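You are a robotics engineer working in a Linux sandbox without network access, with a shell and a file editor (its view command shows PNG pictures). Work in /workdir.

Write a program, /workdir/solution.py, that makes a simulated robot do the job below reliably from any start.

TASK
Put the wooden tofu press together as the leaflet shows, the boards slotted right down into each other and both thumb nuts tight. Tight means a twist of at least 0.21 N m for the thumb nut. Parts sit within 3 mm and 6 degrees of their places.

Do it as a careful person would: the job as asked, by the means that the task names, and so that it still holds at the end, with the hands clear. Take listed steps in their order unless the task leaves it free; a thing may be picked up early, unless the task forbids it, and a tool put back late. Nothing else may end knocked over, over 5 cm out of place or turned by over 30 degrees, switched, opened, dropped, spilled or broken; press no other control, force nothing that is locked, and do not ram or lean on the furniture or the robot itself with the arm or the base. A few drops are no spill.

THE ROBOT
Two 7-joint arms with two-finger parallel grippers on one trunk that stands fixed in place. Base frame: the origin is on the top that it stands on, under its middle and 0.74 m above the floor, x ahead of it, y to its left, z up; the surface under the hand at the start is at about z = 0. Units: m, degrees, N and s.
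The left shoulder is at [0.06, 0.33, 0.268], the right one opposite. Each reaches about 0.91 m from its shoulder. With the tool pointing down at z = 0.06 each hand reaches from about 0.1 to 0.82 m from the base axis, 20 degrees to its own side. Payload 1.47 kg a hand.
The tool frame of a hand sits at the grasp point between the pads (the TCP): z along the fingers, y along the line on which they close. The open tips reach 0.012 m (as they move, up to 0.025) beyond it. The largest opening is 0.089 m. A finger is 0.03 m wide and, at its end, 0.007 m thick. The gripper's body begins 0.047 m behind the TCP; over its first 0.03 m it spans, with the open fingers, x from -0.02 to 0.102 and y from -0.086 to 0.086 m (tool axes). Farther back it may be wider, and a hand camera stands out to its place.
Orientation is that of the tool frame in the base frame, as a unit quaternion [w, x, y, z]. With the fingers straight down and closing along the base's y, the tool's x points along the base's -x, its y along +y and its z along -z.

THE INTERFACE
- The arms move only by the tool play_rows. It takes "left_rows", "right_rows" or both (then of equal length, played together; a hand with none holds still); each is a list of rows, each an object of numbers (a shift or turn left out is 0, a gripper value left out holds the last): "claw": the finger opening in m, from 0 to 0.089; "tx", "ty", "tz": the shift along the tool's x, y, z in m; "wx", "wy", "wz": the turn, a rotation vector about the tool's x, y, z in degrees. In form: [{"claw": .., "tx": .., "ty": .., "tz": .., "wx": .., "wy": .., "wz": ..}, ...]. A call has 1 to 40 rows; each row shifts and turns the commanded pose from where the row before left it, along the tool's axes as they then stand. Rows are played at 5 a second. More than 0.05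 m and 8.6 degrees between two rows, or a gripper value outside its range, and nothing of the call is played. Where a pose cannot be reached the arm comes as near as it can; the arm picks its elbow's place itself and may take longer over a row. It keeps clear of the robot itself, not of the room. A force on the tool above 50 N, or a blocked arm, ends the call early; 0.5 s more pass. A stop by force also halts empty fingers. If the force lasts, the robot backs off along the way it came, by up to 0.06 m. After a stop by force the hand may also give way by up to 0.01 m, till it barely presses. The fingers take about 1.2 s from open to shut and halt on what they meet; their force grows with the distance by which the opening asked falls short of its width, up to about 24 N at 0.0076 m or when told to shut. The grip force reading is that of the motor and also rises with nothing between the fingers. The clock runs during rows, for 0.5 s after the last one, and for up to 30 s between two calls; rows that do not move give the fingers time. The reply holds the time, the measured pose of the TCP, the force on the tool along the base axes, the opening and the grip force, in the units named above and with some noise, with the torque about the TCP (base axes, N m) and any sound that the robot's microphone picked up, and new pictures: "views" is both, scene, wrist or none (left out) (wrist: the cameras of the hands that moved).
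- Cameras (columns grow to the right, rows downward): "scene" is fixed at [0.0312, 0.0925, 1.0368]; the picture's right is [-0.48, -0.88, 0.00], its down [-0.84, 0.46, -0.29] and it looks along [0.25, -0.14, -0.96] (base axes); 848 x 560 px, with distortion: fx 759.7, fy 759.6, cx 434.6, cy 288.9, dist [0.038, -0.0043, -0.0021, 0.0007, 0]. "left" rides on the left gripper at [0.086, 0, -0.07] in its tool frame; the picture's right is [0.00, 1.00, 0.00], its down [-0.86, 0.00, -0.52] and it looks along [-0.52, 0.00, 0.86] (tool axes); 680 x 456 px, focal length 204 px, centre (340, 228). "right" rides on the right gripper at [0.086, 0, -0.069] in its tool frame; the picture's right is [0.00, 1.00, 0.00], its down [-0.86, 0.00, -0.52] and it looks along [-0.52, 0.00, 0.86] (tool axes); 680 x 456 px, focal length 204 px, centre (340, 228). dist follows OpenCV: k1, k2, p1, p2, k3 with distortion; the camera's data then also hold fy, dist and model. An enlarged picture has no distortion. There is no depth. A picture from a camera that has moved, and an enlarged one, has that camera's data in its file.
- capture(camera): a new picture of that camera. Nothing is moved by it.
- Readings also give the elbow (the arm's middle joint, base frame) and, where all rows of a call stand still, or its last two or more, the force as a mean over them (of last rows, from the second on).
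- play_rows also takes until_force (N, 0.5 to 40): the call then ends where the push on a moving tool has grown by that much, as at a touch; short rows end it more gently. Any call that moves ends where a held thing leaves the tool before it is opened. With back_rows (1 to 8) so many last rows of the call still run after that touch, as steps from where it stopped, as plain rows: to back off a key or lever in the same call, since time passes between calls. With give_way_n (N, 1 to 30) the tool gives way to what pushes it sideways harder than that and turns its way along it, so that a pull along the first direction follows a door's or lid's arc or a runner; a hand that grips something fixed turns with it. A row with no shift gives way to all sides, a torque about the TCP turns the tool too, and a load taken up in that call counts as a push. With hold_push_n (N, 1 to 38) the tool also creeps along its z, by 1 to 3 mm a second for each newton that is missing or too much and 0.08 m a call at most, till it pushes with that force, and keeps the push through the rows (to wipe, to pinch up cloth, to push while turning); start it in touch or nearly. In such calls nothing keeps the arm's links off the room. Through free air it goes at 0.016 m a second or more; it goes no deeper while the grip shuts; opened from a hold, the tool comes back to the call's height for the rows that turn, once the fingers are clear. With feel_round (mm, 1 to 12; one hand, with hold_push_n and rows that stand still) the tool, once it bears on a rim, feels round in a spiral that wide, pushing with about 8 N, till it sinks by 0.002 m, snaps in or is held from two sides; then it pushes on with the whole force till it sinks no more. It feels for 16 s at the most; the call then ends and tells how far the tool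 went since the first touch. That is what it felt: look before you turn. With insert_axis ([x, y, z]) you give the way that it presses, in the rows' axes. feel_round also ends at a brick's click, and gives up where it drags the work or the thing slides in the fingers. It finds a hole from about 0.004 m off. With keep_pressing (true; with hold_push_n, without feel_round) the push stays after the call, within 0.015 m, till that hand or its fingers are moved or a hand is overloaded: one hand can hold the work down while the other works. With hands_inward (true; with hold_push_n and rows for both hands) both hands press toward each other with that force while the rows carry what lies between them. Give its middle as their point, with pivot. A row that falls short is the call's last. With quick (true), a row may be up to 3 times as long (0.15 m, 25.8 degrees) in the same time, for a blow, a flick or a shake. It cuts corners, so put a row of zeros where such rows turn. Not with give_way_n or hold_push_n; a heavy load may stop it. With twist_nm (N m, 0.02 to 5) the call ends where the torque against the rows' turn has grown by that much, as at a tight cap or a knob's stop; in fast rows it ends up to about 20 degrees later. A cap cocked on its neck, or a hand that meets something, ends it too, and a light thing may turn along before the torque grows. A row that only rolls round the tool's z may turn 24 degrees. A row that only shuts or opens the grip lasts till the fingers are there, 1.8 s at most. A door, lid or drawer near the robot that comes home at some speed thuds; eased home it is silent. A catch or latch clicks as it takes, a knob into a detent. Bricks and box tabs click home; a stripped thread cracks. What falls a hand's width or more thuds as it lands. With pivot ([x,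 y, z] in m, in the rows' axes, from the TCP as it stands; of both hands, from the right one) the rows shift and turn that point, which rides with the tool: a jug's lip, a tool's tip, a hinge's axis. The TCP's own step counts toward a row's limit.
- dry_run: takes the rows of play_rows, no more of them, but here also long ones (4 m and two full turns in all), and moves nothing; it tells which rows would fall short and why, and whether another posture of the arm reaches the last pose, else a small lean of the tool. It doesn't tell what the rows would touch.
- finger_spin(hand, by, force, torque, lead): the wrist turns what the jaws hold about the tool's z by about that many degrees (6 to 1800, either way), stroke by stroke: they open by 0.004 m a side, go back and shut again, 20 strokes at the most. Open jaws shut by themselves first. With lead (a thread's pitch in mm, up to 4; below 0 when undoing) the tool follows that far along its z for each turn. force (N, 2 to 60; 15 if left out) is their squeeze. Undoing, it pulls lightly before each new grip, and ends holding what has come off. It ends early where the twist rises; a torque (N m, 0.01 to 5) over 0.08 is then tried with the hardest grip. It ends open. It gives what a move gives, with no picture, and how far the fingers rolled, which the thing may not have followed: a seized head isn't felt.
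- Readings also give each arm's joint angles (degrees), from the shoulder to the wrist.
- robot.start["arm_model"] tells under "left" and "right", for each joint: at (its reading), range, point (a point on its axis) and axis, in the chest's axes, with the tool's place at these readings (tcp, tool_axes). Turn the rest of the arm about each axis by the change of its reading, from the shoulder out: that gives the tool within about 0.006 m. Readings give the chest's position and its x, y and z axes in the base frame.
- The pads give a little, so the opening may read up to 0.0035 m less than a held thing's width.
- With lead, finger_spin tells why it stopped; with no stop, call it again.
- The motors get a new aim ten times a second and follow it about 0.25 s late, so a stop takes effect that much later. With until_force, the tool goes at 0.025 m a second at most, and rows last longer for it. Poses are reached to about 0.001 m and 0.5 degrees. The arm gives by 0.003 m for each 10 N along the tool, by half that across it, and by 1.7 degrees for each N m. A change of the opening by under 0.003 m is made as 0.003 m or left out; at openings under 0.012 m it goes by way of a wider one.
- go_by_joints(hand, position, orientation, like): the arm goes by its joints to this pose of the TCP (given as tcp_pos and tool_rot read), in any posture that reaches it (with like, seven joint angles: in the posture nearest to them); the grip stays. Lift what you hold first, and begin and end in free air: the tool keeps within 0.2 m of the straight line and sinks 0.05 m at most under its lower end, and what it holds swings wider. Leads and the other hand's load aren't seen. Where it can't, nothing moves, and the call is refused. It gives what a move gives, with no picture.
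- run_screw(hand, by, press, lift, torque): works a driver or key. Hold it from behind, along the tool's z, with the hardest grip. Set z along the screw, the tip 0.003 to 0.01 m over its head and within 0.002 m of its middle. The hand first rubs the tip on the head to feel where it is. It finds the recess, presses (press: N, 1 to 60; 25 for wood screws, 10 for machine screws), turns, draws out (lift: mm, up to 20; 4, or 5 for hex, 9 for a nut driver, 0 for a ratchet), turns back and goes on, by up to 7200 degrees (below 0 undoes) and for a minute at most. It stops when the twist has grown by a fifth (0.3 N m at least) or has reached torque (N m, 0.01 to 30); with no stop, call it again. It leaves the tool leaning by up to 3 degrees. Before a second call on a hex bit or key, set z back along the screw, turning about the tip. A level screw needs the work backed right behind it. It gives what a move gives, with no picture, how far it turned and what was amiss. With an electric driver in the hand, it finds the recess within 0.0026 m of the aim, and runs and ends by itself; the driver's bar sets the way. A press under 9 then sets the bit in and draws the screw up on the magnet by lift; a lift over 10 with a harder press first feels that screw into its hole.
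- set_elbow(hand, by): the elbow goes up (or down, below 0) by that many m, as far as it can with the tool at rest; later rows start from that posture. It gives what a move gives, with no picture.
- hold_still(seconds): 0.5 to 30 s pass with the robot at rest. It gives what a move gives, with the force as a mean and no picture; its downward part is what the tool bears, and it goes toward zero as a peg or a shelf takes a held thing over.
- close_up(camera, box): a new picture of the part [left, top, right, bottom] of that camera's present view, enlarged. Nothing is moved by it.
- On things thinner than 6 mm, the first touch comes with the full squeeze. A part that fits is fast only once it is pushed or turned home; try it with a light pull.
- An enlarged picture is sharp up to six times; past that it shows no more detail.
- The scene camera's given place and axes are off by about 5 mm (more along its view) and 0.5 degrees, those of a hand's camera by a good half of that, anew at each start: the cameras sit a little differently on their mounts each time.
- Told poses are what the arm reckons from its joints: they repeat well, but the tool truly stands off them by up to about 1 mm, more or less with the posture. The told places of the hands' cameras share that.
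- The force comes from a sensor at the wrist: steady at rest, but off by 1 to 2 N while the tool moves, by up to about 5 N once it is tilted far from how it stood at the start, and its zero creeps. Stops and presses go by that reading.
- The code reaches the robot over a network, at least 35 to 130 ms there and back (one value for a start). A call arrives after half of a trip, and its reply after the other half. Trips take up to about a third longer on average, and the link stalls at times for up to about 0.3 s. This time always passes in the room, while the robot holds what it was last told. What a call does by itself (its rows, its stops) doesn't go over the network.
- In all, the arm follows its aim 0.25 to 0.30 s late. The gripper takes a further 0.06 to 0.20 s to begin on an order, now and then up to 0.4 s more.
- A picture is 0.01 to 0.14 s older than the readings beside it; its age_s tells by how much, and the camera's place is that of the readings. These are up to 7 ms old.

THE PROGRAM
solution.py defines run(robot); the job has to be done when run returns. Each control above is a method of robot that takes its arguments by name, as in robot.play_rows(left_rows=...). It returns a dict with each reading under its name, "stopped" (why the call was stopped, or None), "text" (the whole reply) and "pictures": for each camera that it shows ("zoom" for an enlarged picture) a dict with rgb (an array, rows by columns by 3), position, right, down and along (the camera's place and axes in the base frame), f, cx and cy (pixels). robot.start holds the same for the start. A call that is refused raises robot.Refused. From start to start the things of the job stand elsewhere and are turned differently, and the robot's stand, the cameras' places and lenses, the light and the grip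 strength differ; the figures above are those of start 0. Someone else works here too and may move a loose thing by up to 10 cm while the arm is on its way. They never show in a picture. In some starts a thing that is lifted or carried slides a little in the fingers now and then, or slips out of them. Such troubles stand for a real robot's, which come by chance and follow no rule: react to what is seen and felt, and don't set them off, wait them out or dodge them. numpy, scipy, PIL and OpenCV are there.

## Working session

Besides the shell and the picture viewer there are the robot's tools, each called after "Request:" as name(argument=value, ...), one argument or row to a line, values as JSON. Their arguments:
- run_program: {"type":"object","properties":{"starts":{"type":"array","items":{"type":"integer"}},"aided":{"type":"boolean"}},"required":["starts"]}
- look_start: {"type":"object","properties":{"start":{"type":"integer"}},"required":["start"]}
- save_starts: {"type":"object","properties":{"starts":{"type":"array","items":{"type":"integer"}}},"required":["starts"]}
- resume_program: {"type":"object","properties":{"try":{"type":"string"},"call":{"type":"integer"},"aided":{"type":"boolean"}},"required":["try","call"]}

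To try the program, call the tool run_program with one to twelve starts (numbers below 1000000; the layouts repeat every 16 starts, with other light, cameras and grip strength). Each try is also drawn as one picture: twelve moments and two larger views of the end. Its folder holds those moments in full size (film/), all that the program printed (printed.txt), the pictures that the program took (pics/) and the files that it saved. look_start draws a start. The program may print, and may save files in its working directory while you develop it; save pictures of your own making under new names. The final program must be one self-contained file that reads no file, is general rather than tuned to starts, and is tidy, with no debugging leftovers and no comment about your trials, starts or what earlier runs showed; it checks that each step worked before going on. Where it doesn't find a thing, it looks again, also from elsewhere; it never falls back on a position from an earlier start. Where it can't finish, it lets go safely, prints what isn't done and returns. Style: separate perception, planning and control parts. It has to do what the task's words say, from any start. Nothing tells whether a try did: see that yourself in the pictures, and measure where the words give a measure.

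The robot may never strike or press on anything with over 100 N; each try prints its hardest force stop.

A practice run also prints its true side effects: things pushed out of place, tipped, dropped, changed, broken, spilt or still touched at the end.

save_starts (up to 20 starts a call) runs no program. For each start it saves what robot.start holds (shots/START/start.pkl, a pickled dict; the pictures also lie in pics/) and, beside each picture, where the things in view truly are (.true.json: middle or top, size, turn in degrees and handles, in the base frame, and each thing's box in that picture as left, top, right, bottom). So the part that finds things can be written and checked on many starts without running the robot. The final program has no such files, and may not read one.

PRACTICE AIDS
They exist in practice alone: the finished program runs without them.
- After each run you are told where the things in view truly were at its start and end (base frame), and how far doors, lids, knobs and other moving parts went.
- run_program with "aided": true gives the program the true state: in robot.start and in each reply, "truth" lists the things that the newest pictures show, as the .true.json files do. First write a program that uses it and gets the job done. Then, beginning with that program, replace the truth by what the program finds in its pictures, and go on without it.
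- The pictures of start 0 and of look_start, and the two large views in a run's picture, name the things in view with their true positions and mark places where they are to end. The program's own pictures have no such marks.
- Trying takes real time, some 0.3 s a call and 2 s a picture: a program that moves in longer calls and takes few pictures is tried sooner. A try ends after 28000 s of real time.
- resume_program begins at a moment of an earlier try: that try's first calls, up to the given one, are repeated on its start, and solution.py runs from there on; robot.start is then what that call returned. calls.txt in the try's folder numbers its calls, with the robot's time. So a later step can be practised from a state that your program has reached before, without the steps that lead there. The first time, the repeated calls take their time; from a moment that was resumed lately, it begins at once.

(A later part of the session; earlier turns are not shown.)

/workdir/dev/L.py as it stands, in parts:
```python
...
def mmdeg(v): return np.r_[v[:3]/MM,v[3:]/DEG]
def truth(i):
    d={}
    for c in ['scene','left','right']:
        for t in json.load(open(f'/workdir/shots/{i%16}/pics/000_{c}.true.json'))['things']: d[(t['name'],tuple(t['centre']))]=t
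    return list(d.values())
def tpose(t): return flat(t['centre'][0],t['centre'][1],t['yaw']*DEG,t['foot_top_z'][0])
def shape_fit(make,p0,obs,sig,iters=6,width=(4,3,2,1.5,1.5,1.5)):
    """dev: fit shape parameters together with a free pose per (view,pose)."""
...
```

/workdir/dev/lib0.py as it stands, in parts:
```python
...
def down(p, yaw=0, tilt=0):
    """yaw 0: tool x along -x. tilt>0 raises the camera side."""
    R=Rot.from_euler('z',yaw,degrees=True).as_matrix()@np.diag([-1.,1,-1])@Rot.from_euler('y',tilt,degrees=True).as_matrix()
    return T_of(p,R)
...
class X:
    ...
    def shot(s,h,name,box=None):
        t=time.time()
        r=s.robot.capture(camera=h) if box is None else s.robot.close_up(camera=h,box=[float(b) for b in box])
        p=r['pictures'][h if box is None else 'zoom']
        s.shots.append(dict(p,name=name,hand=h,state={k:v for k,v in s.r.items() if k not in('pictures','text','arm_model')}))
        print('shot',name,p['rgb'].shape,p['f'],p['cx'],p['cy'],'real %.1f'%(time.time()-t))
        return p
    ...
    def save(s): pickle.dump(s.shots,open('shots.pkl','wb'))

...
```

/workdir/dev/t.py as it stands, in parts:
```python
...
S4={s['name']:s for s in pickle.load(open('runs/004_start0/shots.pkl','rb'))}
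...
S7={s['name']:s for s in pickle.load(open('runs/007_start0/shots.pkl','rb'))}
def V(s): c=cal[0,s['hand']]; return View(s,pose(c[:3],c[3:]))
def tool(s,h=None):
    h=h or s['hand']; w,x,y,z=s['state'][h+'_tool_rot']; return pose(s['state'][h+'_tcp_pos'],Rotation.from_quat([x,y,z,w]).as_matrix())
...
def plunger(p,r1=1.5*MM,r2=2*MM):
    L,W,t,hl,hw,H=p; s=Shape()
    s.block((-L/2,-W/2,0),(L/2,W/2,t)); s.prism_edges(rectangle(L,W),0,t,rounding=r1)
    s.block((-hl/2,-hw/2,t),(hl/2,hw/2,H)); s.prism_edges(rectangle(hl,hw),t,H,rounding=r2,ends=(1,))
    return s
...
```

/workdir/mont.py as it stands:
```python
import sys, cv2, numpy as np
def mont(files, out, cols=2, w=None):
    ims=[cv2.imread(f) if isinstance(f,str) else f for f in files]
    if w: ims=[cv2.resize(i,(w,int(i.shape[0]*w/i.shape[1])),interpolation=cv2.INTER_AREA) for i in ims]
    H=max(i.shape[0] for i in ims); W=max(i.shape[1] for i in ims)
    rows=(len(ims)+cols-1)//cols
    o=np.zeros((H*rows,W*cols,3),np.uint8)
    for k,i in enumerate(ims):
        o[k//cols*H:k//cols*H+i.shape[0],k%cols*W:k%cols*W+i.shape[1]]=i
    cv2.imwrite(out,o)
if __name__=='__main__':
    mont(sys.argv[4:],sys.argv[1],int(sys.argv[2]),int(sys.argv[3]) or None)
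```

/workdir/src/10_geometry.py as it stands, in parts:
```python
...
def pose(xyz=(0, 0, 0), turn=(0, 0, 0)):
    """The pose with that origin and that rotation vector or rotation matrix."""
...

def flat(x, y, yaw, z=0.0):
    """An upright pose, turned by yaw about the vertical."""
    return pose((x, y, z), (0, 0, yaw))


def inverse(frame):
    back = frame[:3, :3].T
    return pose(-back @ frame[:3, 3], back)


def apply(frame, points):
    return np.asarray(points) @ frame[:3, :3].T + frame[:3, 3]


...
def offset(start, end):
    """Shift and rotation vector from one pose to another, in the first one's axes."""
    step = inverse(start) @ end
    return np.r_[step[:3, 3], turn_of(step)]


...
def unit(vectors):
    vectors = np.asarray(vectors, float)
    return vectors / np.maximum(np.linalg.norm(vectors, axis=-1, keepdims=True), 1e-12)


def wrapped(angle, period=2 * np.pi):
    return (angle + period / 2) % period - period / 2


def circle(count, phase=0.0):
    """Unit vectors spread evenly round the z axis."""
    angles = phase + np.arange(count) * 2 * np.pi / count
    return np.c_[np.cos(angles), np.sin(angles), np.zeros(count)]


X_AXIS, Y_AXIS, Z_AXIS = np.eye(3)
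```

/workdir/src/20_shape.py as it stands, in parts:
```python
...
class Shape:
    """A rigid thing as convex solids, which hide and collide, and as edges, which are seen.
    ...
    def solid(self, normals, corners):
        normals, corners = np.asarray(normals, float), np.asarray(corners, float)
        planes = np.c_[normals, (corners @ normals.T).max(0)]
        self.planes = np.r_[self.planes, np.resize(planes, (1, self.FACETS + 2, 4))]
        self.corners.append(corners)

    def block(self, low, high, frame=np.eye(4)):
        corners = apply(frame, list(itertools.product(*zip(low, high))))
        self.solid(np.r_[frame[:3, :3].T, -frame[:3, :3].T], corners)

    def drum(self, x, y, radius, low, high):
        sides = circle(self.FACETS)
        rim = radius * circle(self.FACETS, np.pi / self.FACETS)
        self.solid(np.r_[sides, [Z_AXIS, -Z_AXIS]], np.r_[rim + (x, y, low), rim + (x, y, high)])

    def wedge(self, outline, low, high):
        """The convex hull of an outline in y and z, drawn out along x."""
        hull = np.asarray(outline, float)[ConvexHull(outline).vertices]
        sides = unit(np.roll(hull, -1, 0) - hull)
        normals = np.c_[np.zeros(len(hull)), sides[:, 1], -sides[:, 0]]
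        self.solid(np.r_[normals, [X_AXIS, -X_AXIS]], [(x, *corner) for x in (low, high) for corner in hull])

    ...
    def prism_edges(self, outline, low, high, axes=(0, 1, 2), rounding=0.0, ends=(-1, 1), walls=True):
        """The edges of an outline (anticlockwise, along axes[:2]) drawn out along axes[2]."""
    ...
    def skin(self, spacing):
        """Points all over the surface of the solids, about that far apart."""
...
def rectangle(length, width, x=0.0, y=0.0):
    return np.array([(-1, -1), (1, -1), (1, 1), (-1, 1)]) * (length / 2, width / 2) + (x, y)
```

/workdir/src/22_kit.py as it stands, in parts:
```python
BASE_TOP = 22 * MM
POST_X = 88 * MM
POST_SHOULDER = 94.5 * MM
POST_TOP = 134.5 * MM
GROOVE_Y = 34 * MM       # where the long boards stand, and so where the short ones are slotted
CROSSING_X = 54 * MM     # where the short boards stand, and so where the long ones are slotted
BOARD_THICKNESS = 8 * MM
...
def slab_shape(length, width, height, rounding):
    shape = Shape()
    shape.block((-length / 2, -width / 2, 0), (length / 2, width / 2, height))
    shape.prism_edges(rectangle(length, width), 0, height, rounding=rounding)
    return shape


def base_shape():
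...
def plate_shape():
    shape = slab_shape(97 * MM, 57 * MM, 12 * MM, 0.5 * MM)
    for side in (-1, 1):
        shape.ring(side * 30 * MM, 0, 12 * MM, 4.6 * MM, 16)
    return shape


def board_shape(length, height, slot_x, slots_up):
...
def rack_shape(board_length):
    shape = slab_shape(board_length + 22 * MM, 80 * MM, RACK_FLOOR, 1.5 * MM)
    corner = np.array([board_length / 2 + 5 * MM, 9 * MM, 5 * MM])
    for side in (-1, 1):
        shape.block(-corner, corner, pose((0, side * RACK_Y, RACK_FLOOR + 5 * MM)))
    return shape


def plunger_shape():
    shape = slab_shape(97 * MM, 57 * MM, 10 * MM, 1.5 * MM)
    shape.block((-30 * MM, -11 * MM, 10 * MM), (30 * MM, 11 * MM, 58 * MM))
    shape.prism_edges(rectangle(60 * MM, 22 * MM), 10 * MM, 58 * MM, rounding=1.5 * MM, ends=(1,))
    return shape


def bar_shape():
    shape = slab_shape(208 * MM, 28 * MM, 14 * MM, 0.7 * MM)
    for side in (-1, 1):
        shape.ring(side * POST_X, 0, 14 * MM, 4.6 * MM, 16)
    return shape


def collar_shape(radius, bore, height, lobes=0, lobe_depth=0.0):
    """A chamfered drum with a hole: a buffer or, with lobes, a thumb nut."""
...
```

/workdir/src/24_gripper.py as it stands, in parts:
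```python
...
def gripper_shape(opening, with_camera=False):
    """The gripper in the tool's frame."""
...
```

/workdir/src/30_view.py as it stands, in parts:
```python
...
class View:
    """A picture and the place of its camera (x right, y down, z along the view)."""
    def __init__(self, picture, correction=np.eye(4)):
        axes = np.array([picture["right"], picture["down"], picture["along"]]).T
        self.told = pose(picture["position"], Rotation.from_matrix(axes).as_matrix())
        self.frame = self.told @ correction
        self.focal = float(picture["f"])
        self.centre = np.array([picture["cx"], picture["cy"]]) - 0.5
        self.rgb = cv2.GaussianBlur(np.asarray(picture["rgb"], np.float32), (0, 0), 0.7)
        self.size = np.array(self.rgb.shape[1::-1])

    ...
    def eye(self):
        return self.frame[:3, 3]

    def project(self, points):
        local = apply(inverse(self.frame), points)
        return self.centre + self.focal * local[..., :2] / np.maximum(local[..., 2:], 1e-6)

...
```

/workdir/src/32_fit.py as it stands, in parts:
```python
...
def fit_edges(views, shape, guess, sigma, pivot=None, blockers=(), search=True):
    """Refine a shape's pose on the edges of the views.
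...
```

View /workdir/pics/a.png

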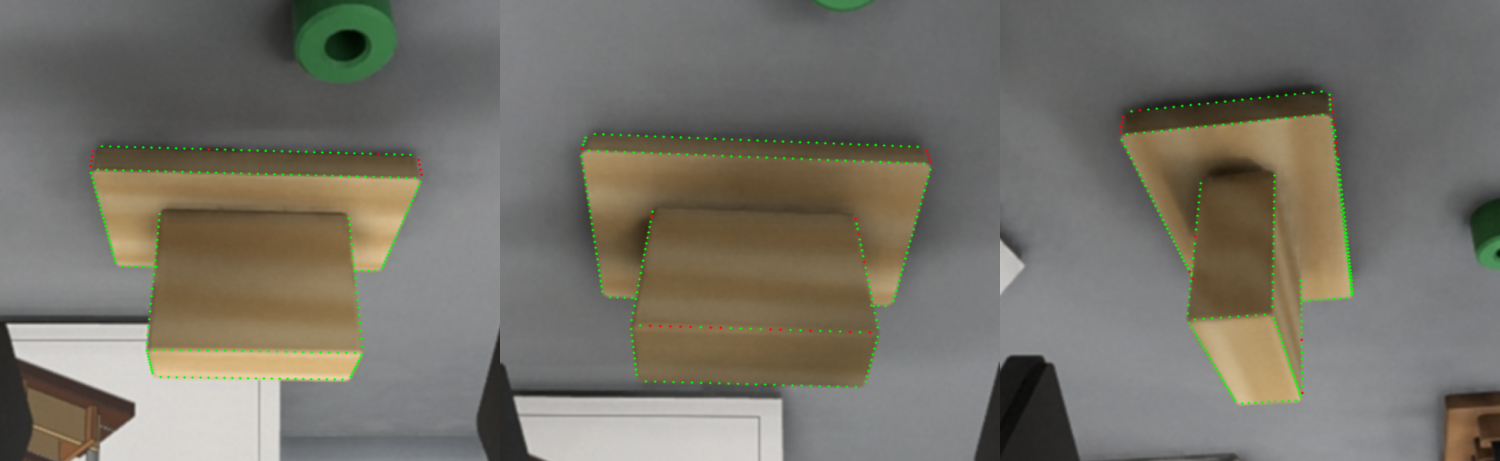

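```bash
cd /workdir; python3 - <<'E'
s=open('dev/t.py').read()
s=s[:s.index('ims=[]')]+'''
for r1,r2 in((.3,.3),(.5,1),(1,1.5),(1,2)):
    mk=lambda p:plunger(np.r_[.097,p[0],p[1],p[2],p[3],p[4]],r1*MM,r2*MM); p=np.array([57,10,59,22,58.])*MM; sig=[.7*MM]*2+[3*MM,.2*DEG,.2*DEG,1*DEG]
    obs=[(V(s),P('plunger')[0],[(gripper_shape(.089),tool(s))]) for s in [S4['plunger0'],S4['plunger1']]+list(S7.values())]
    obs=[(o[0],fit_edges([o[0]],mk(p),o[1],sig,blockers=o[2]).pose,o[2]) for o in obs]
    for w in[(4,3,2),(3,2,1.5,1.5)]: p,sd,poses=shape_fit(mk,p,obs,sig,width=w)
    print(r1,r2,p/MM,sd/MM,np.array([mmdeg(offset(P('plunger')[0],q)) for q in poses])[:,2], np.mean([fit_edges([o[0]],mk(p),q,sig,blockers=o[2],search=False).support for o,q in zip(obs,poses)]))
for n,sh,k in(('plate',plate_shape(),'drain'),('bar',bar_shape(),'bar'),('b0z',base_shape(),'base'),('b1z',base_shape(),'base'),('b2z',base_shape(),'base'),('b3z',base_shape(),'base')):
    s=S4[n]; T=P(k)[0]; f=fit_edges([V(s)],sh,T,[2*MM,2*MM,3*MM,.2*DEG,.2*DEG,DEG],blockers=[(gripper_shape(.089),tool(s))]); print(n,s['hand'],f.support,mmdeg(offset(T,f.pose)),mmdeg(f.spread))
'''
open('dev/t.py','w').write(s)
E
python3 dev/t.py
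```

```text
0.3 0.3 [57.15   8.834 59.071 21.589 56.089] [0.076 0.1   0.076 0.06  0.121] [2.587 2.7   2.361 2.501 2.128 2.446 2.605] 0.8678555727029289
0.5 1 [57.186  8.896 59.256 21.944 56.279] [0.076 0.1   0.076 0.06  0.122] [2.763 2.949 2.451 2.621 2.22  2.625 2.799] 0.8612461202804601
1 1.5 [57.314  9.082 59.3   22.171 56.363] [0.077 0.101 0.076 0.061 0.124] [3.052 3.345 2.624 2.887 2.37  3.062 3.222] 0.8610928951779071
1 2 [57.274  9.055 59.467 22.441 56.514] [0.076 0.101 0.076 0.06  0.124] [3.086 3.54  2.635 2.913 2.437 3.121 3.3  ] 0.8642798216358395
plate left 1.0 [-0.649  0.485  1.124 -0.015  0.037  0.37 ] [0.057 0.043 0.138 0.188 0.174 0.07 ]
bar left 1.0 [-0.019  0.796  1.115 -0.05  -0.001  0.076] [0.192 0.189 0.387 0.191 0.194 0.111]
b0z right 0.9491740787801779 [-0.197  1.134  1.271  0.086  0.024 -0.184] [0.11  0.068 0.224 0.057 0.11  0.04 ]
b1z right 0.9415292353823088 [ 0.077  0.874  1.109  0.039 -0.011 -0.143] [0.136 0.093 0.259 0.118 0.141 0.067]
b2z right 0.964625850340136 [-0.319  0.534  0.872  0.135  0.102 -0.18 ] [0.113 0.088 0.257 0.091 0.126 0.053]
b3z right 0.9723374827109267 [-0.493  1.425  1.1    0.117  0.051 -0.203] [0.126 0.108 0.3   0.11  0.127 0.072]
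```

```bash
cd /workdir; python3 - <<'E'
s=open('src/22_kit.py').read()
s=s.replace('''    shape = slab_shape(97 * MM, 57 * MM, 10 * MM, 1.5 * MM)
    shape.block((-30 * MM, -11 * MM, 10 * MM), (30 * MM, 11 * MM, 58 * MM))
    shape.prism_edges(rectangle(60 * MM, 22 * MM), 10 * MM, 58 * MM, rounding=1.5 * MM, ends=(1,))
''','''    shape = slab_shape(98 * MM, 57.7 * MM, 9.4 * MM, 0.5 * MM)
    shape.block((-30 * MM, -11 * MM, 9.4 * MM), (30 * MM, 11 * MM, 57.2 * MM))
    shape.prism_edges(rectangle(59.8 * MM, 22 * MM), 9.4 * MM, 57.2 * MM, rounding=0.7 * MM, ends=(1,))
''')
s+='''

def leaflet_shape():
    """A card that leans back on a stand; its face looks along -y."""
    shape = Shape(8 * MM)
    outline = np.array([(-0.0965, 0), (0.0965, 0), (0.0965, 0.265), (0.09, 0.265)])
    shape.wedge(outline, -0.21, 0.21)
    shape.prism_edges(outline, -0.21, 0.21, axes=(1, 2, 0))
    return shape


@dataclass(frozen=True, eq=False)
class Kind:
    """A sort of thing. Its frame is at the middle of its foot; the fingers close along its y."""
    name: str
    shape: Shape
    colour: str
    turns: int = 2             # how many ways round it is the same
    width: float = 0.0         # across the grip
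    tip_levels: tuple = ()     # how high above its foot the finger tips may end, the best first
    off_middle: float = 0.0    # how far from its middle it may be gripped
    lean: float = 0.0          # how far the hand may lean along it

    @property
    def corners(self):
        return np.vstack(self.shape.corners)


BASE = Kind("base", base_shape(), "dark")
PLATE = Kind("drain plate", plate_shape(), "white", 2, 57 * MM, (2.5 * MM,), 25 * MM, 30 * DEG)
LONG_BOARD = Kind("long board", board_shape(144 * MM, 60 * MM, CROSSING_X, True), "pale", 2, BOARD_THICKNESS,
                  (35 * MM,), 25 * MM, 30 * DEG)
SHORT_BOARD = Kind("short board", board_shape(104 * MM, 50 * MM, GROOVE_Y, False), "orange", 2, BOARD_THICKNESS,
                   (24 * MM, 32 * MM), 10 * MM, 40 * DEG)
PLUNGER = Kind("plunger", plunger_shape(), "pale", 2, 22 * MM, (41 * MM,), 10 * MM, 30 * DEG)
BAR = Kind("press bar", bar_shape(), "dark", 2, 28 * MM, (2.5 * MM,), 30 * MM, 30 * DEG)
BUFFER = Kind("buffer", collar_shape(11 * MM, 4.6 * MM, 16 * MM), "green", 8, 22 * MM, (3 * MM,), 0, 20 * DEG)
NUT = Kind("thumb nut", collar_shape(16 * MM, 4.35 * MM, 18 * MM, 8, 0.065), "black", 8, 31 * MM, (3 * MM,), 0,
           20 * DEG)
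LONG_RACK = Kind("long rack", rack_shape(144 * MM), "orange")
SHORT_RACK = Kind("short rack", rack_shape(104 * MM), "orange")
LEAFLET = Kind("leaflet", leaflet_shape(), "white", 1)


@dataclass(frozen=True, eq=False)
class Step:
    """A step of the leaflet: a part, its seat on the base, and how far above that it first meets anything."""
    kind: Kind
    seat: np.ndarray
    entry: float


def both_sides(kind, x, y, z, yaw, entry_level):
    return [Step(kind, flat(side * x, side * y, yaw, z), entry_level - z) for side in (-1, 1)]


BOX_TOP = 72 * MM
STEPS = [
    Step(PLATE, flat(0, 0, 0, BASE_TOP), 9 * MM),
    *both_sides(LONG_BOARD, 0, GROOVE_Y, 12 * MM, 0, 34 * MM),
    *both_sides(SHORT_BOARD, CROSSING_X, 0, BASE_TOP, 90 * DEG, BOX_TOP),
    Step(PLUNGER, flat(0, 0, 0, 34 * MM), BOX_TOP - 34 * MM),
    Step(BAR, flat(0, 0, 0, POST_SHOULDER), POST_TOP - POST_SHOULDER),
    *both_sides(BUFFER, POST_X, 0, POST_SHOULDER + 14 * MM, 0, POST_TOP),
    *both_sides(NUT, POST_X, 0, POST_SHOULDER + 30 * MM, 0, POST_TOP),
]
'''
open('src/22_kit.py','w').write(s)
E
cat > src/40_arm.py <<'E'
# =============================================================================
# Planning
# =============================================================================


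class Arm:
    """The kinematics of one arm. Postures come in batches, one to a row."""

    TURN_WEIGHT = 0.3    # metres that count as much as a radian

    def __init__(self, model, chest):
        self.rest = np.radians(model["at"])
        self.low, self.high = np.radians(model["range"]).T
        self.points = apply(chest, model["point"])
        self.axes = unit(model["axis"]) @ chest[:3, :3].T
        self.rest_tool = chest @ pose(model["tcp"], squared_up(np.transpose(model["tool_axes"])))
        self.shoulder = self.points[0]
        self.side = np.sign(self.shoulder[1])

    def forward(self, postures):
        """The tool's poses, and the joints' points and axes."""
        count = len(postures)
        turns = Rotation.from_rotvec(((postures - self.rest)[..., None] * self.axes).reshape(-1, 3))
        turns = turns.as_matrix().reshape(count, 7, 3, 3)
        link = np.tile(np.eye(4), (count, 1, 1))
        points, axes = np.empty((2, count, 7, 3))
        for joint, (point, axis) in enumerate(zip(self.points, self.axes)):
            points[:, joint] = link[:, :3, :3] @ point + link[:, :3, 3]
            axes[:, joint] = link[:, :3, :3] @ axis
            link[:, :3, :3] = link[:, :3, :3] @ turns[:, joint]
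            link[:, :3, 3] = points[:, joint] - link[:, :3, :3] @ point
        return link @ self.rest_tool, points, axes

    def toward(self, postures, goal, damping):
        """The smallest joint moves that take the tool to the goal, and how far off it is now."""
        tools, points, axes = self.forward(postures)
        slopes = np.concatenate([np.cross(axes, tools[:, None, :3, 3] - points), axes * self.TURN_WEIGHT], 2)
        turns = Rotation.from_matrix(goal[:3, :3] @ tools[:, :3, :3].mT).as_rotvec()
        errors = np.c_[goal[:3, 3] - tools[:, :3, 3], self.TURN_WEIGHT * turns]
        moves = (slopes @ np.linalg.solve(slopes.mT @ slopes + damping * np.eye(6), errors[..., None]))[..., 0]
        return moves / np.maximum(1, np.abs(moves).max(1, keepdims=True) / 0.4), np.linalg.norm(errors, axis=1)

    def solve(self, goal):
        """A variety of postures that put the tool at the goal."""
        way = goal[:3, 3] - 0.2 * goal[:3, 2] - self.shoulder
        bearing = np.arctan2(way[1], way[0]) * self.axes[0, 2]
        postures = np.array([(bearing + swing, -0.3, -swing, 2.0, 0.0, 1.2, roll)
                             for swing in (-1.2, -0.6, -0.25, 0, 0.25, 0.6, 1.2) for roll in (-2.2, 0, 2.2)])
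        postures[:, 0] = wrapped(postures[:, 0])
        for _ in range(30):
            moves, errors = self.toward(postures, goal, 3e-4)
            postures = np.clip(postures + moves, self.low + 0.1, self.high - 0.1)
        postures = postures[errors < MM]
        return postures[np.unique(np.rint(postures / 0.1), axis=0, return_index=True)[1]]

    def follow(self, postures, goals):
        """The postures that the arm takes as its tool is led through the goals, and which keep up."""
        track, keeps_up = [], np.ones(len(postures), bool)
        for goal in goals:
            for _ in range(4):
                moves, errors = self.toward(postures, goal, 1e-5)
                postures = postures + moves
            keeps_up &= errors < MM
            track.append(postures)
        return np.stack(track, 1), keeps_up

    def slack(self, postures):
        """How far the joint nearest to its end is from it."""
        return np.minimum(postures - self.low, self.high - postures).min(-1)

    def balls(self, postures):
        """Balls (x, y, z, radius) round the arm's inner and outer links, and the tool's poses."""
        tools, points, axes = self.forward(postures)
        shoulder, elbow, wrist, flange = (points[:, joint] for joint in (1, 3, 4, 6))
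        inner = [(shoulder - drop * Z_AXIS, 0.068) for drop in (0.24, 0.2, 0.16, 0.12, 0.08)]
        inner += [(shoulder + aside * axes[:, 1], 0.068) for aside in (-0.035, 0, 0.035)]
        inner += [(shoulder + along * axes[:, 2], 0.06) for along in (0.07, 0.12, 0.17, 0.22)]
        outer = [(elbow + aside * axes[:, 3], 0.062) for aside in (-0.035, 0.035)] + [(points[:, 2], 0.055)]
        forearm = axes[:, 4] * np.sign(((wrist - elbow) * axes[:, 4]).sum(1, keepdims=True))
        outer += [(wrist - back * forearm, 0.052) for back in (0.29, 0.24, 0.19, 0.14, 0.09, 0.045)]
        outer += [(wrist + aside * axes[:, 5], 0.048) for aside in (-0.03, 0.03)]
        outer += [(flange - back * tools[:, :3, 2], 0.048) for back in (0.02, 0.06, 0.1, 0.135)]
        inner, outer = (np.stack([np.c_[centres, np.full(len(centres), radius)] for centres, radius in group], 1)
                        for group in (inner, outer))
        return inner, outer, tools

    def all_balls(self, posture):
        """Balls round the whole arm and its hand."""
        inner, outer, tools = self.balls(posture[None])
        hand = np.array([(0, 0, -0.11, 0.075), (0, -0.04, -0.04, 0.06), (0, 0.04, -0.04, 0.06),
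                         (0.08, 0, -0.09, 0.045)])
        return np.vstack([inner[0], outer[0], np.c_[apply(tools[0], hand[:, :3]), hand[:, 3]]])
E
cat > src/42_room.py <<'E'
FAR = 0.05    # gaps are not told apart beyond this


class Room:
    """Convex solids in the base frame, to be kept clear of."""

    def __init__(self, things):
        self.solids = []
        for shape, place in things:
            for planes, corners in zip(shape.planes, shape.corners):
                normals, corners = planes[:, :3] @ place[:3, :3].T, apply(place, corners)
                self.solids.append((normals, planes[:, 3] + normals @ place[:3, 3], corners.min(0), corners.max(0)))

    def gaps(self, points, radii=0.0, far=FAR):
        """The gap between each ball and the nearest solid."""
        centres = points.reshape(-1, 3)
        reach = far + np.max(radii)
        gaps = np.full(len(centres), reach)
        least, most = centres.min(0) - reach, centres.max(0) + reach
        for normals, offsets, low, high in self.solids:
            if (low < most).all() and (high > least).all():
                near = ((centres > low - reach) & (centres < high + reach)).all(1)
                gaps[near] = np.minimum(gaps[near], (centres[near] @ normals.T - offsets).max(1))
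        return np.minimum(gaps.reshape(points.shape[:-1]) - radii, far)


def ball_gaps(first, second):
    """For each of a batch of sets of balls, the least gap to the balls of a second set."""
    a, b = first[..., :3], second[..., :3]
    squares = (a ** 2).sum(-1)[..., None] + (b ** 2).sum(-1)[..., None, :] - 2 * a @ b.mT
    return (np.sqrt(np.maximum(squares, 0)) - first[..., 3:] - second[..., None, :, 3]).min((-1, -2))


@functools.cache
def gripper_skin(opening, spacing):
    return gripper_shape(opening, True).skin(spacing)


def carried_points(opening, load=None):
    """Points over the hand and over its load, a (kind, pose in the tool's frame)."""
    points = gripper_skin(round(opening, 3), 0.018)
    return points if load is None else np.r_[points, apply(load[1], load[0].shape.skin(0.012))]


def mast_shape():
    """The robot's own camera mast, which stands at the origin and leans back."""
    shape = Shape()
    shape.drum(0, 0, 0.055, 0, 0.1)
    shape.block((-0.11, -0.028, 0.085), (0.08, 0.028, 0.12))
    shape.block((-0.028, -0.028, 0), (0.028, 0.028, 1.0), pose((0, 0, 0.1), (0, -MAST_LEAN, 0)))
    return shape


MAST_LEAN = 15 * DEG


def walls_shape(left, right):
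    """The space beyond which walls may stand."""
    shape = Shape()
    shape.block((-1, left, -1), (1.5, left + 1, 2))
    shape.block((-1, right - 1, -1), (1.5, right, 2))
    shape.block((0.66, -2, -1), (1.5, 2, 2))
    shape.block((-1.5, -2, -1), (-0.35, 2, 2))
    return shape
E
python3 - <<'E'
s=open('/workdir/src/10_geometry.py').read()
s=s.replace('''def flat(x''','''def squared_up(matrix):
    """The rotation matrix nearest to a rounded one."""
    return Rotation.from_matrix(matrix).as_matrix()


def flat(x''')
s+='''DOWN = pose(turn=np.diag([-1.0, 1.0, -1.0]))    # a tool that points straight down


def ways_round(place, count):
    """The poses that look the same for a thing with that many ways round."""
    return [place @ flat(0, 0, k * 2 * np.pi / count) for k in range(count)]
'''
open('/workdir/src/10_geometry.py','w').write(s)
s=open('/workdir/src/30_view.py').read()
s=s.replace("Rotation.from_matrix(axes).as_matrix()","squared_up(axes)")
open('/workdir/src/30_view.py','w').write(s)
E
cat dev/lib0.py > solution.py; cat >> solution.py <<'E'
def run(robot):
    x=X(robot)
    x.jump('left',down([0.3,0.4,0.4],0)); x.jump('right',down([0.33,-0.36,0.38],-15))
    for k,(p,yaw,tilt) in enumerate([([0.2,-0.12,0.35],180,0),([0.25,0.0,0.35],180,-25),([0.25,0.0,0.35],150,-50),([0.2,-0.15,0.3],120,-45)]):
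        if x.jump('right',down(p,yaw,tilt)): x.shot('right','m%d'%k)
    x.jump('right',down([0.33,-0.36,0.38],-15))
    for k,(p,yaw,tilt) in enumerate([([0.2,0.15,0.3],-120,-45),([0.05,0.15,0.3],-90,-45)]):
        if x.jump('left',down(p,yaw,tilt)): x.shot('left','n%d'%k)
    x.jump('left',down([0.3,0.4,0.4],0))
    for k,(h,p,yaw,tilt) in enumerate([('left',[0.4,0.12,0.3],0,-25),('left',[0.4,0.15,0.3],-35,-25),('left',[0.4,0.3,0.3],30,-25)]):
        if x.jump(h,down(p,yaw,tilt)): x.shot(h,'l%d'%k)
    x.save()
E
```

```text
(no output)
```

Request:
run_program(
  starts=[0],
  aided=true,
)

```text
start 0: the program ran to its end; ended at 50 s after 21 calls; force stops 0; side effects: none; picture: runs/008_start0/film.png
truly, at the start (base frame, m): tofu press base middle [0.266, 0.01, 0.067], turned 79.0 degrees; drain plate middle [0.169, 0.215, 0.006], turned -87.0 degrees; long side board middle [0.403, -0.149, 0.04], turned 176.0 degrees; short end board middle [0.352, -0.304, 0.035], turned -156.0 degrees; long side board middle [0.4, -0.191, 0.04], turned 176.0 degrees; short end board middle [0.369, -0.342, 0.035], turned -156.0 degrees; wooden plunger middle [0.423, 0.221, 0.029], turned -93.0 degrees; press bar middle [0.451, -0.002, 0.007], turned 95.0 degrees; rubber buffer middle [0.342, 0.241, 0.008], turned 53.0 degrees; rubber buffer middle [0.212, 0.302, 0.008], turned 35.0 degrees; thumb nut middle [0.212, -0.161, 0.009], turned 72.0 degrees; thumb nut middle [0.147, -0.216, 0.009], turned 69.0 degrees; iron pot prong middle [0.345, 0.425, 0.044], turned -180.0 degrees; iron pot prong middle [0.345, 0.465, 0.044], turned -180.0 degrees; leaflet middle [0.606, 0.021, 0.133], turned -91.0 degrees; long board rack middle [0.402,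 -0.17, 0.01], turned -94.0 degrees
truly, at the end (base frame, m): tofu press base middle [0.266, 0.01, 0.067], turned 79.0 degrees; drain plate middle [0.169, 0.215, 0.006], turned -87.0 degrees; long side board middle [0.403, -0.149, 0.04], turned 176.0 degrees; short end board middle [0.352, -0.304, 0.035], turned -156.0 degrees; long side board middle [0.4, -0.191, 0.04], turned 176.0 degrees; short end board middle [0.369, -0.342, 0.035], turned -156.0 degrees; wooden plunger middle [0.423, 0.221, 0.029], turned -93.0 degrees; press bar middle [0.451, -0.002, 0.007], turned 95.0 degrees; rubber buffer middle [0.342, 0.241, 0.008], turned 53.0 degrees; rubber buffer middle [0.212, 0.302, 0.008], turned 35.0 degrees; thumb nut middle [0.212, -0.161, 0.009], turned 72.0 degrees; thumb nut middle [0.147, -0.216, 0.009], turned 69.0 degrees; iron pot prong middle [0.345, 0.425, 0.044], turned -180.0 degrees; iron pot prong middle [0.345, 0.465, 0.044], turned -180.0 degrees; iron pot prong middle [0.345, 0.505, 0.044], turned -180.0 degrees; support rack middle [0.325, 0.485, 0.012], turned -90.0 degrees
left jump [0.3 0.4 0.4] err [ 0.  -0.1  0. ] [ 0.11 -0.23 -0.11] None dq 1.3 moved 319.0 dt 7.1 real 2.0
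right jump [ 0.33 -0.36  0.38] err [-0.5 -0.5  0.1] [-0.23  0.03 -0.07] None dq 2.6 moved 49.0 dt 1.8 real 0.9
right jump [ 0.2  -0.12  0.35] err [ 0.2 -0.2  0.1] [-0.23  0.11 -0.11] None dq 2.7 moved 223.0 dt 5.1 real 1.6
shot m0 (456, 680, 3) 203.6 340.0 228.0 real 0.7
right jump [0.25 0.   0.35] err [-0.1  0.2 -0.5] [-0.22  0.18  0.05] None dq 0.6 moved 37.0 dt 1.7 real 0.5
shot m1 (456, 680, 3) 203.6 340.0 228.0 real 0.5
right jump [0.25 0.   0.35] err [-0.4 -0.1 -0.1] [-0.24 -0.03 -0.1 ] None dq 0.8 moved 25.0 dt 1.3 real 0.4
shot m2 (456, 680, 3) 203.6 340.0 228.0 real 0.5
right jump [ 0.2  -0.15  0.3 ] err [-0.7 -0.2 -1. ] [0.33 0.05 0.15] None dq 0.4 moved 43.0 dt 1.8 real 0.5
shot m3 (456, 680, 3) 203.6 340.0 228.0 real 0.5
right jump [ 0.33 -0.36  0.38] err [-0.3 -0.2 -0.5] [-0.11  0.01  0.06] None dq 2.9 moved 239.0 dt 5.5 real 1.5
left jump [0.2  0.15 0.3 ] err [-0.4 -0.3  0.2] [-0.12  0.02 -0.07] None dq 1.2 moved 91.0 dt 2.6 real 0.8
shot n0 (456, 680, 3) 203.6 340.0 228.0 real 0.4
REFUSED left [0.05 0.15 0.3 ] [   2.89055419  -76.60826062    1.52447317  164.28885054 -133.60387151
  -89.27042205  -86.02376597] it found no way there; nothing moved
left jump [0.3 0.4 0.4] err [-0.3 -0.4  0. ] [ 0.23 -0.11 -0.34] None dq 1.1 moved 92.0 dt 2.8 real 0.7
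left jump [0.4  0.12 0.3 ] err [-0.4 -0.2 -0.2] [ 0.02 -0.07  0.11] None dq 1.7 moved 296.0 dt 6.6 real 2.0
shot l0 (456, 680, 3) 203.6 340.0 228.0 real 0.6
left jump [0.4  0.15 0.3 ] err [-0.2  0.2  0.2] [ 0.04 -0.11 -0.18] None dq 1.4 moved 301.0 dt 6.7 real 1.8
shot l1 (456, 680, 3) 203.6 340.0 228.0 real 1.0
left jump [0.4 0.3 0.3] err [ 0.1 -0.3 -0.3] [-0.17 -0.03 -0.26] None dq 1.8 moved 297.0 dt 6.7 real 1.7
shot l2 (456, 680, 3) 203.6 340.0 228.0 real 1.1
```

```bash
cd /workdir; cat > dev/t.py <<'E'
exec(open('dev/L.py').read())
cal=pickle.load(open('dev/cal.pkl','rb'))
S={s['name']:s for s in pickle.load(open('runs/008_start0/shots.pkl','rb'))}
def V(s): c=cal[0,s['hand']]; return View(s,pose(c[:3],c[3:]))
ims=[]
def wire(im,v,shape,T,col=(0,0,255)):
    for c in shape.corners:
        c=apply(T,c)
        for a,b in itertools.combinations(c,2):
            p=np.linspace(a,b,30); p=p[apply(inverse(v.frame),p)[:,2]>.02]
        pts=apply(T,shape.skin(.02)); pts=pts[apply(inverse(v.frame),pts)[:,2]>.02]
    for p in v.project(pts):
        if abs(p).max()<2000: cv2.circle(im,tuple(int(k) for k in p),1,col,-1)
T=tpose([t for t in truth(0) if t['name']=='leaflet'][0])
for k in ['m1','m2','m3','n0','l1','l2']:
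    v=V(S[k]); im=S[k]['rgb'][...,::-1].copy()
    if k[0]=='l': wire(im,v,LEAFLET.shape,T)
    else: wire(im,v,mast_shape(),np.eye(4))
    ims.append(im)
mont(ims,'pics/a.png',2)
E
python3 dev/t.py
```

```text
(no output)
```

View /workdir/pics/a.png

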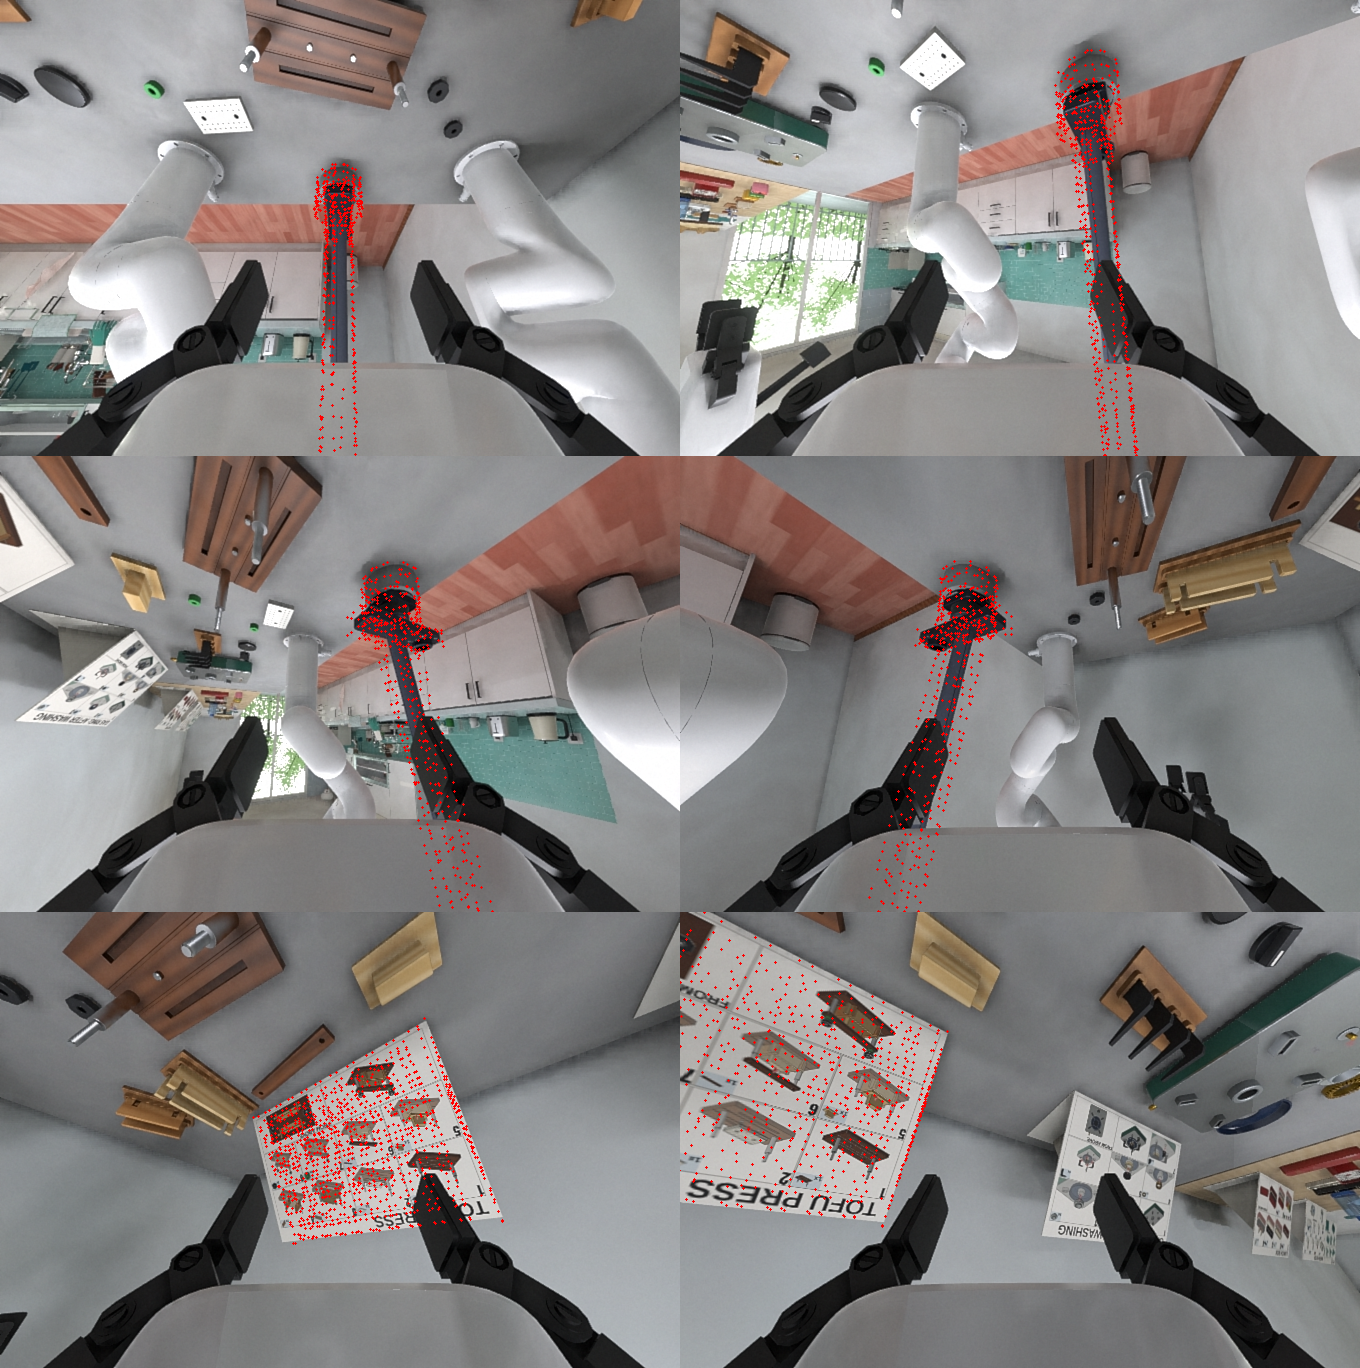

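```bash
cd /workdir; cat >> dev/t.py <<'E'
ims=[]
for k,(x0,y0) in zip(['m1','m2','m3','n0'],[(250,130),(320,30),(300,90),(190,90)]):
    v=V(S[k]); im=(255*(S[k]['rgb'][...,::-1]/255)**.6).astype(np.uint8); im=cv2.resize(im,None,fx=3,fy=3,interpolation=cv2.INTER_CUBIC)
    for lean,col in((10,(0,0,255)),(15,(0,255,0)),(20,(255,0,0))):
        for p in v.project(apply(pose((0,0,.1),(0,-lean*DEG,0)),np.outer(np.arange(0,.6,.05),Z_AXIS))): cv2.circle(im,tuple(int(k*3+1) for k in p),2,col,-1)
    for p in v.project(np.array([(x,y,z) for x in(-.11,.08) for y in(-.028,.028) for z in(.085,.12)])): cv2.circle(im,tuple(int(k*3+1) for k in p),2,(0,255,255),-1)
    ims.append(im[y0*3:y0*3+660,x0*3:x0*3+480])
mont(ims,'pics/a.png',4)
E
python3 dev/t.py
```

```text
(no output)
```

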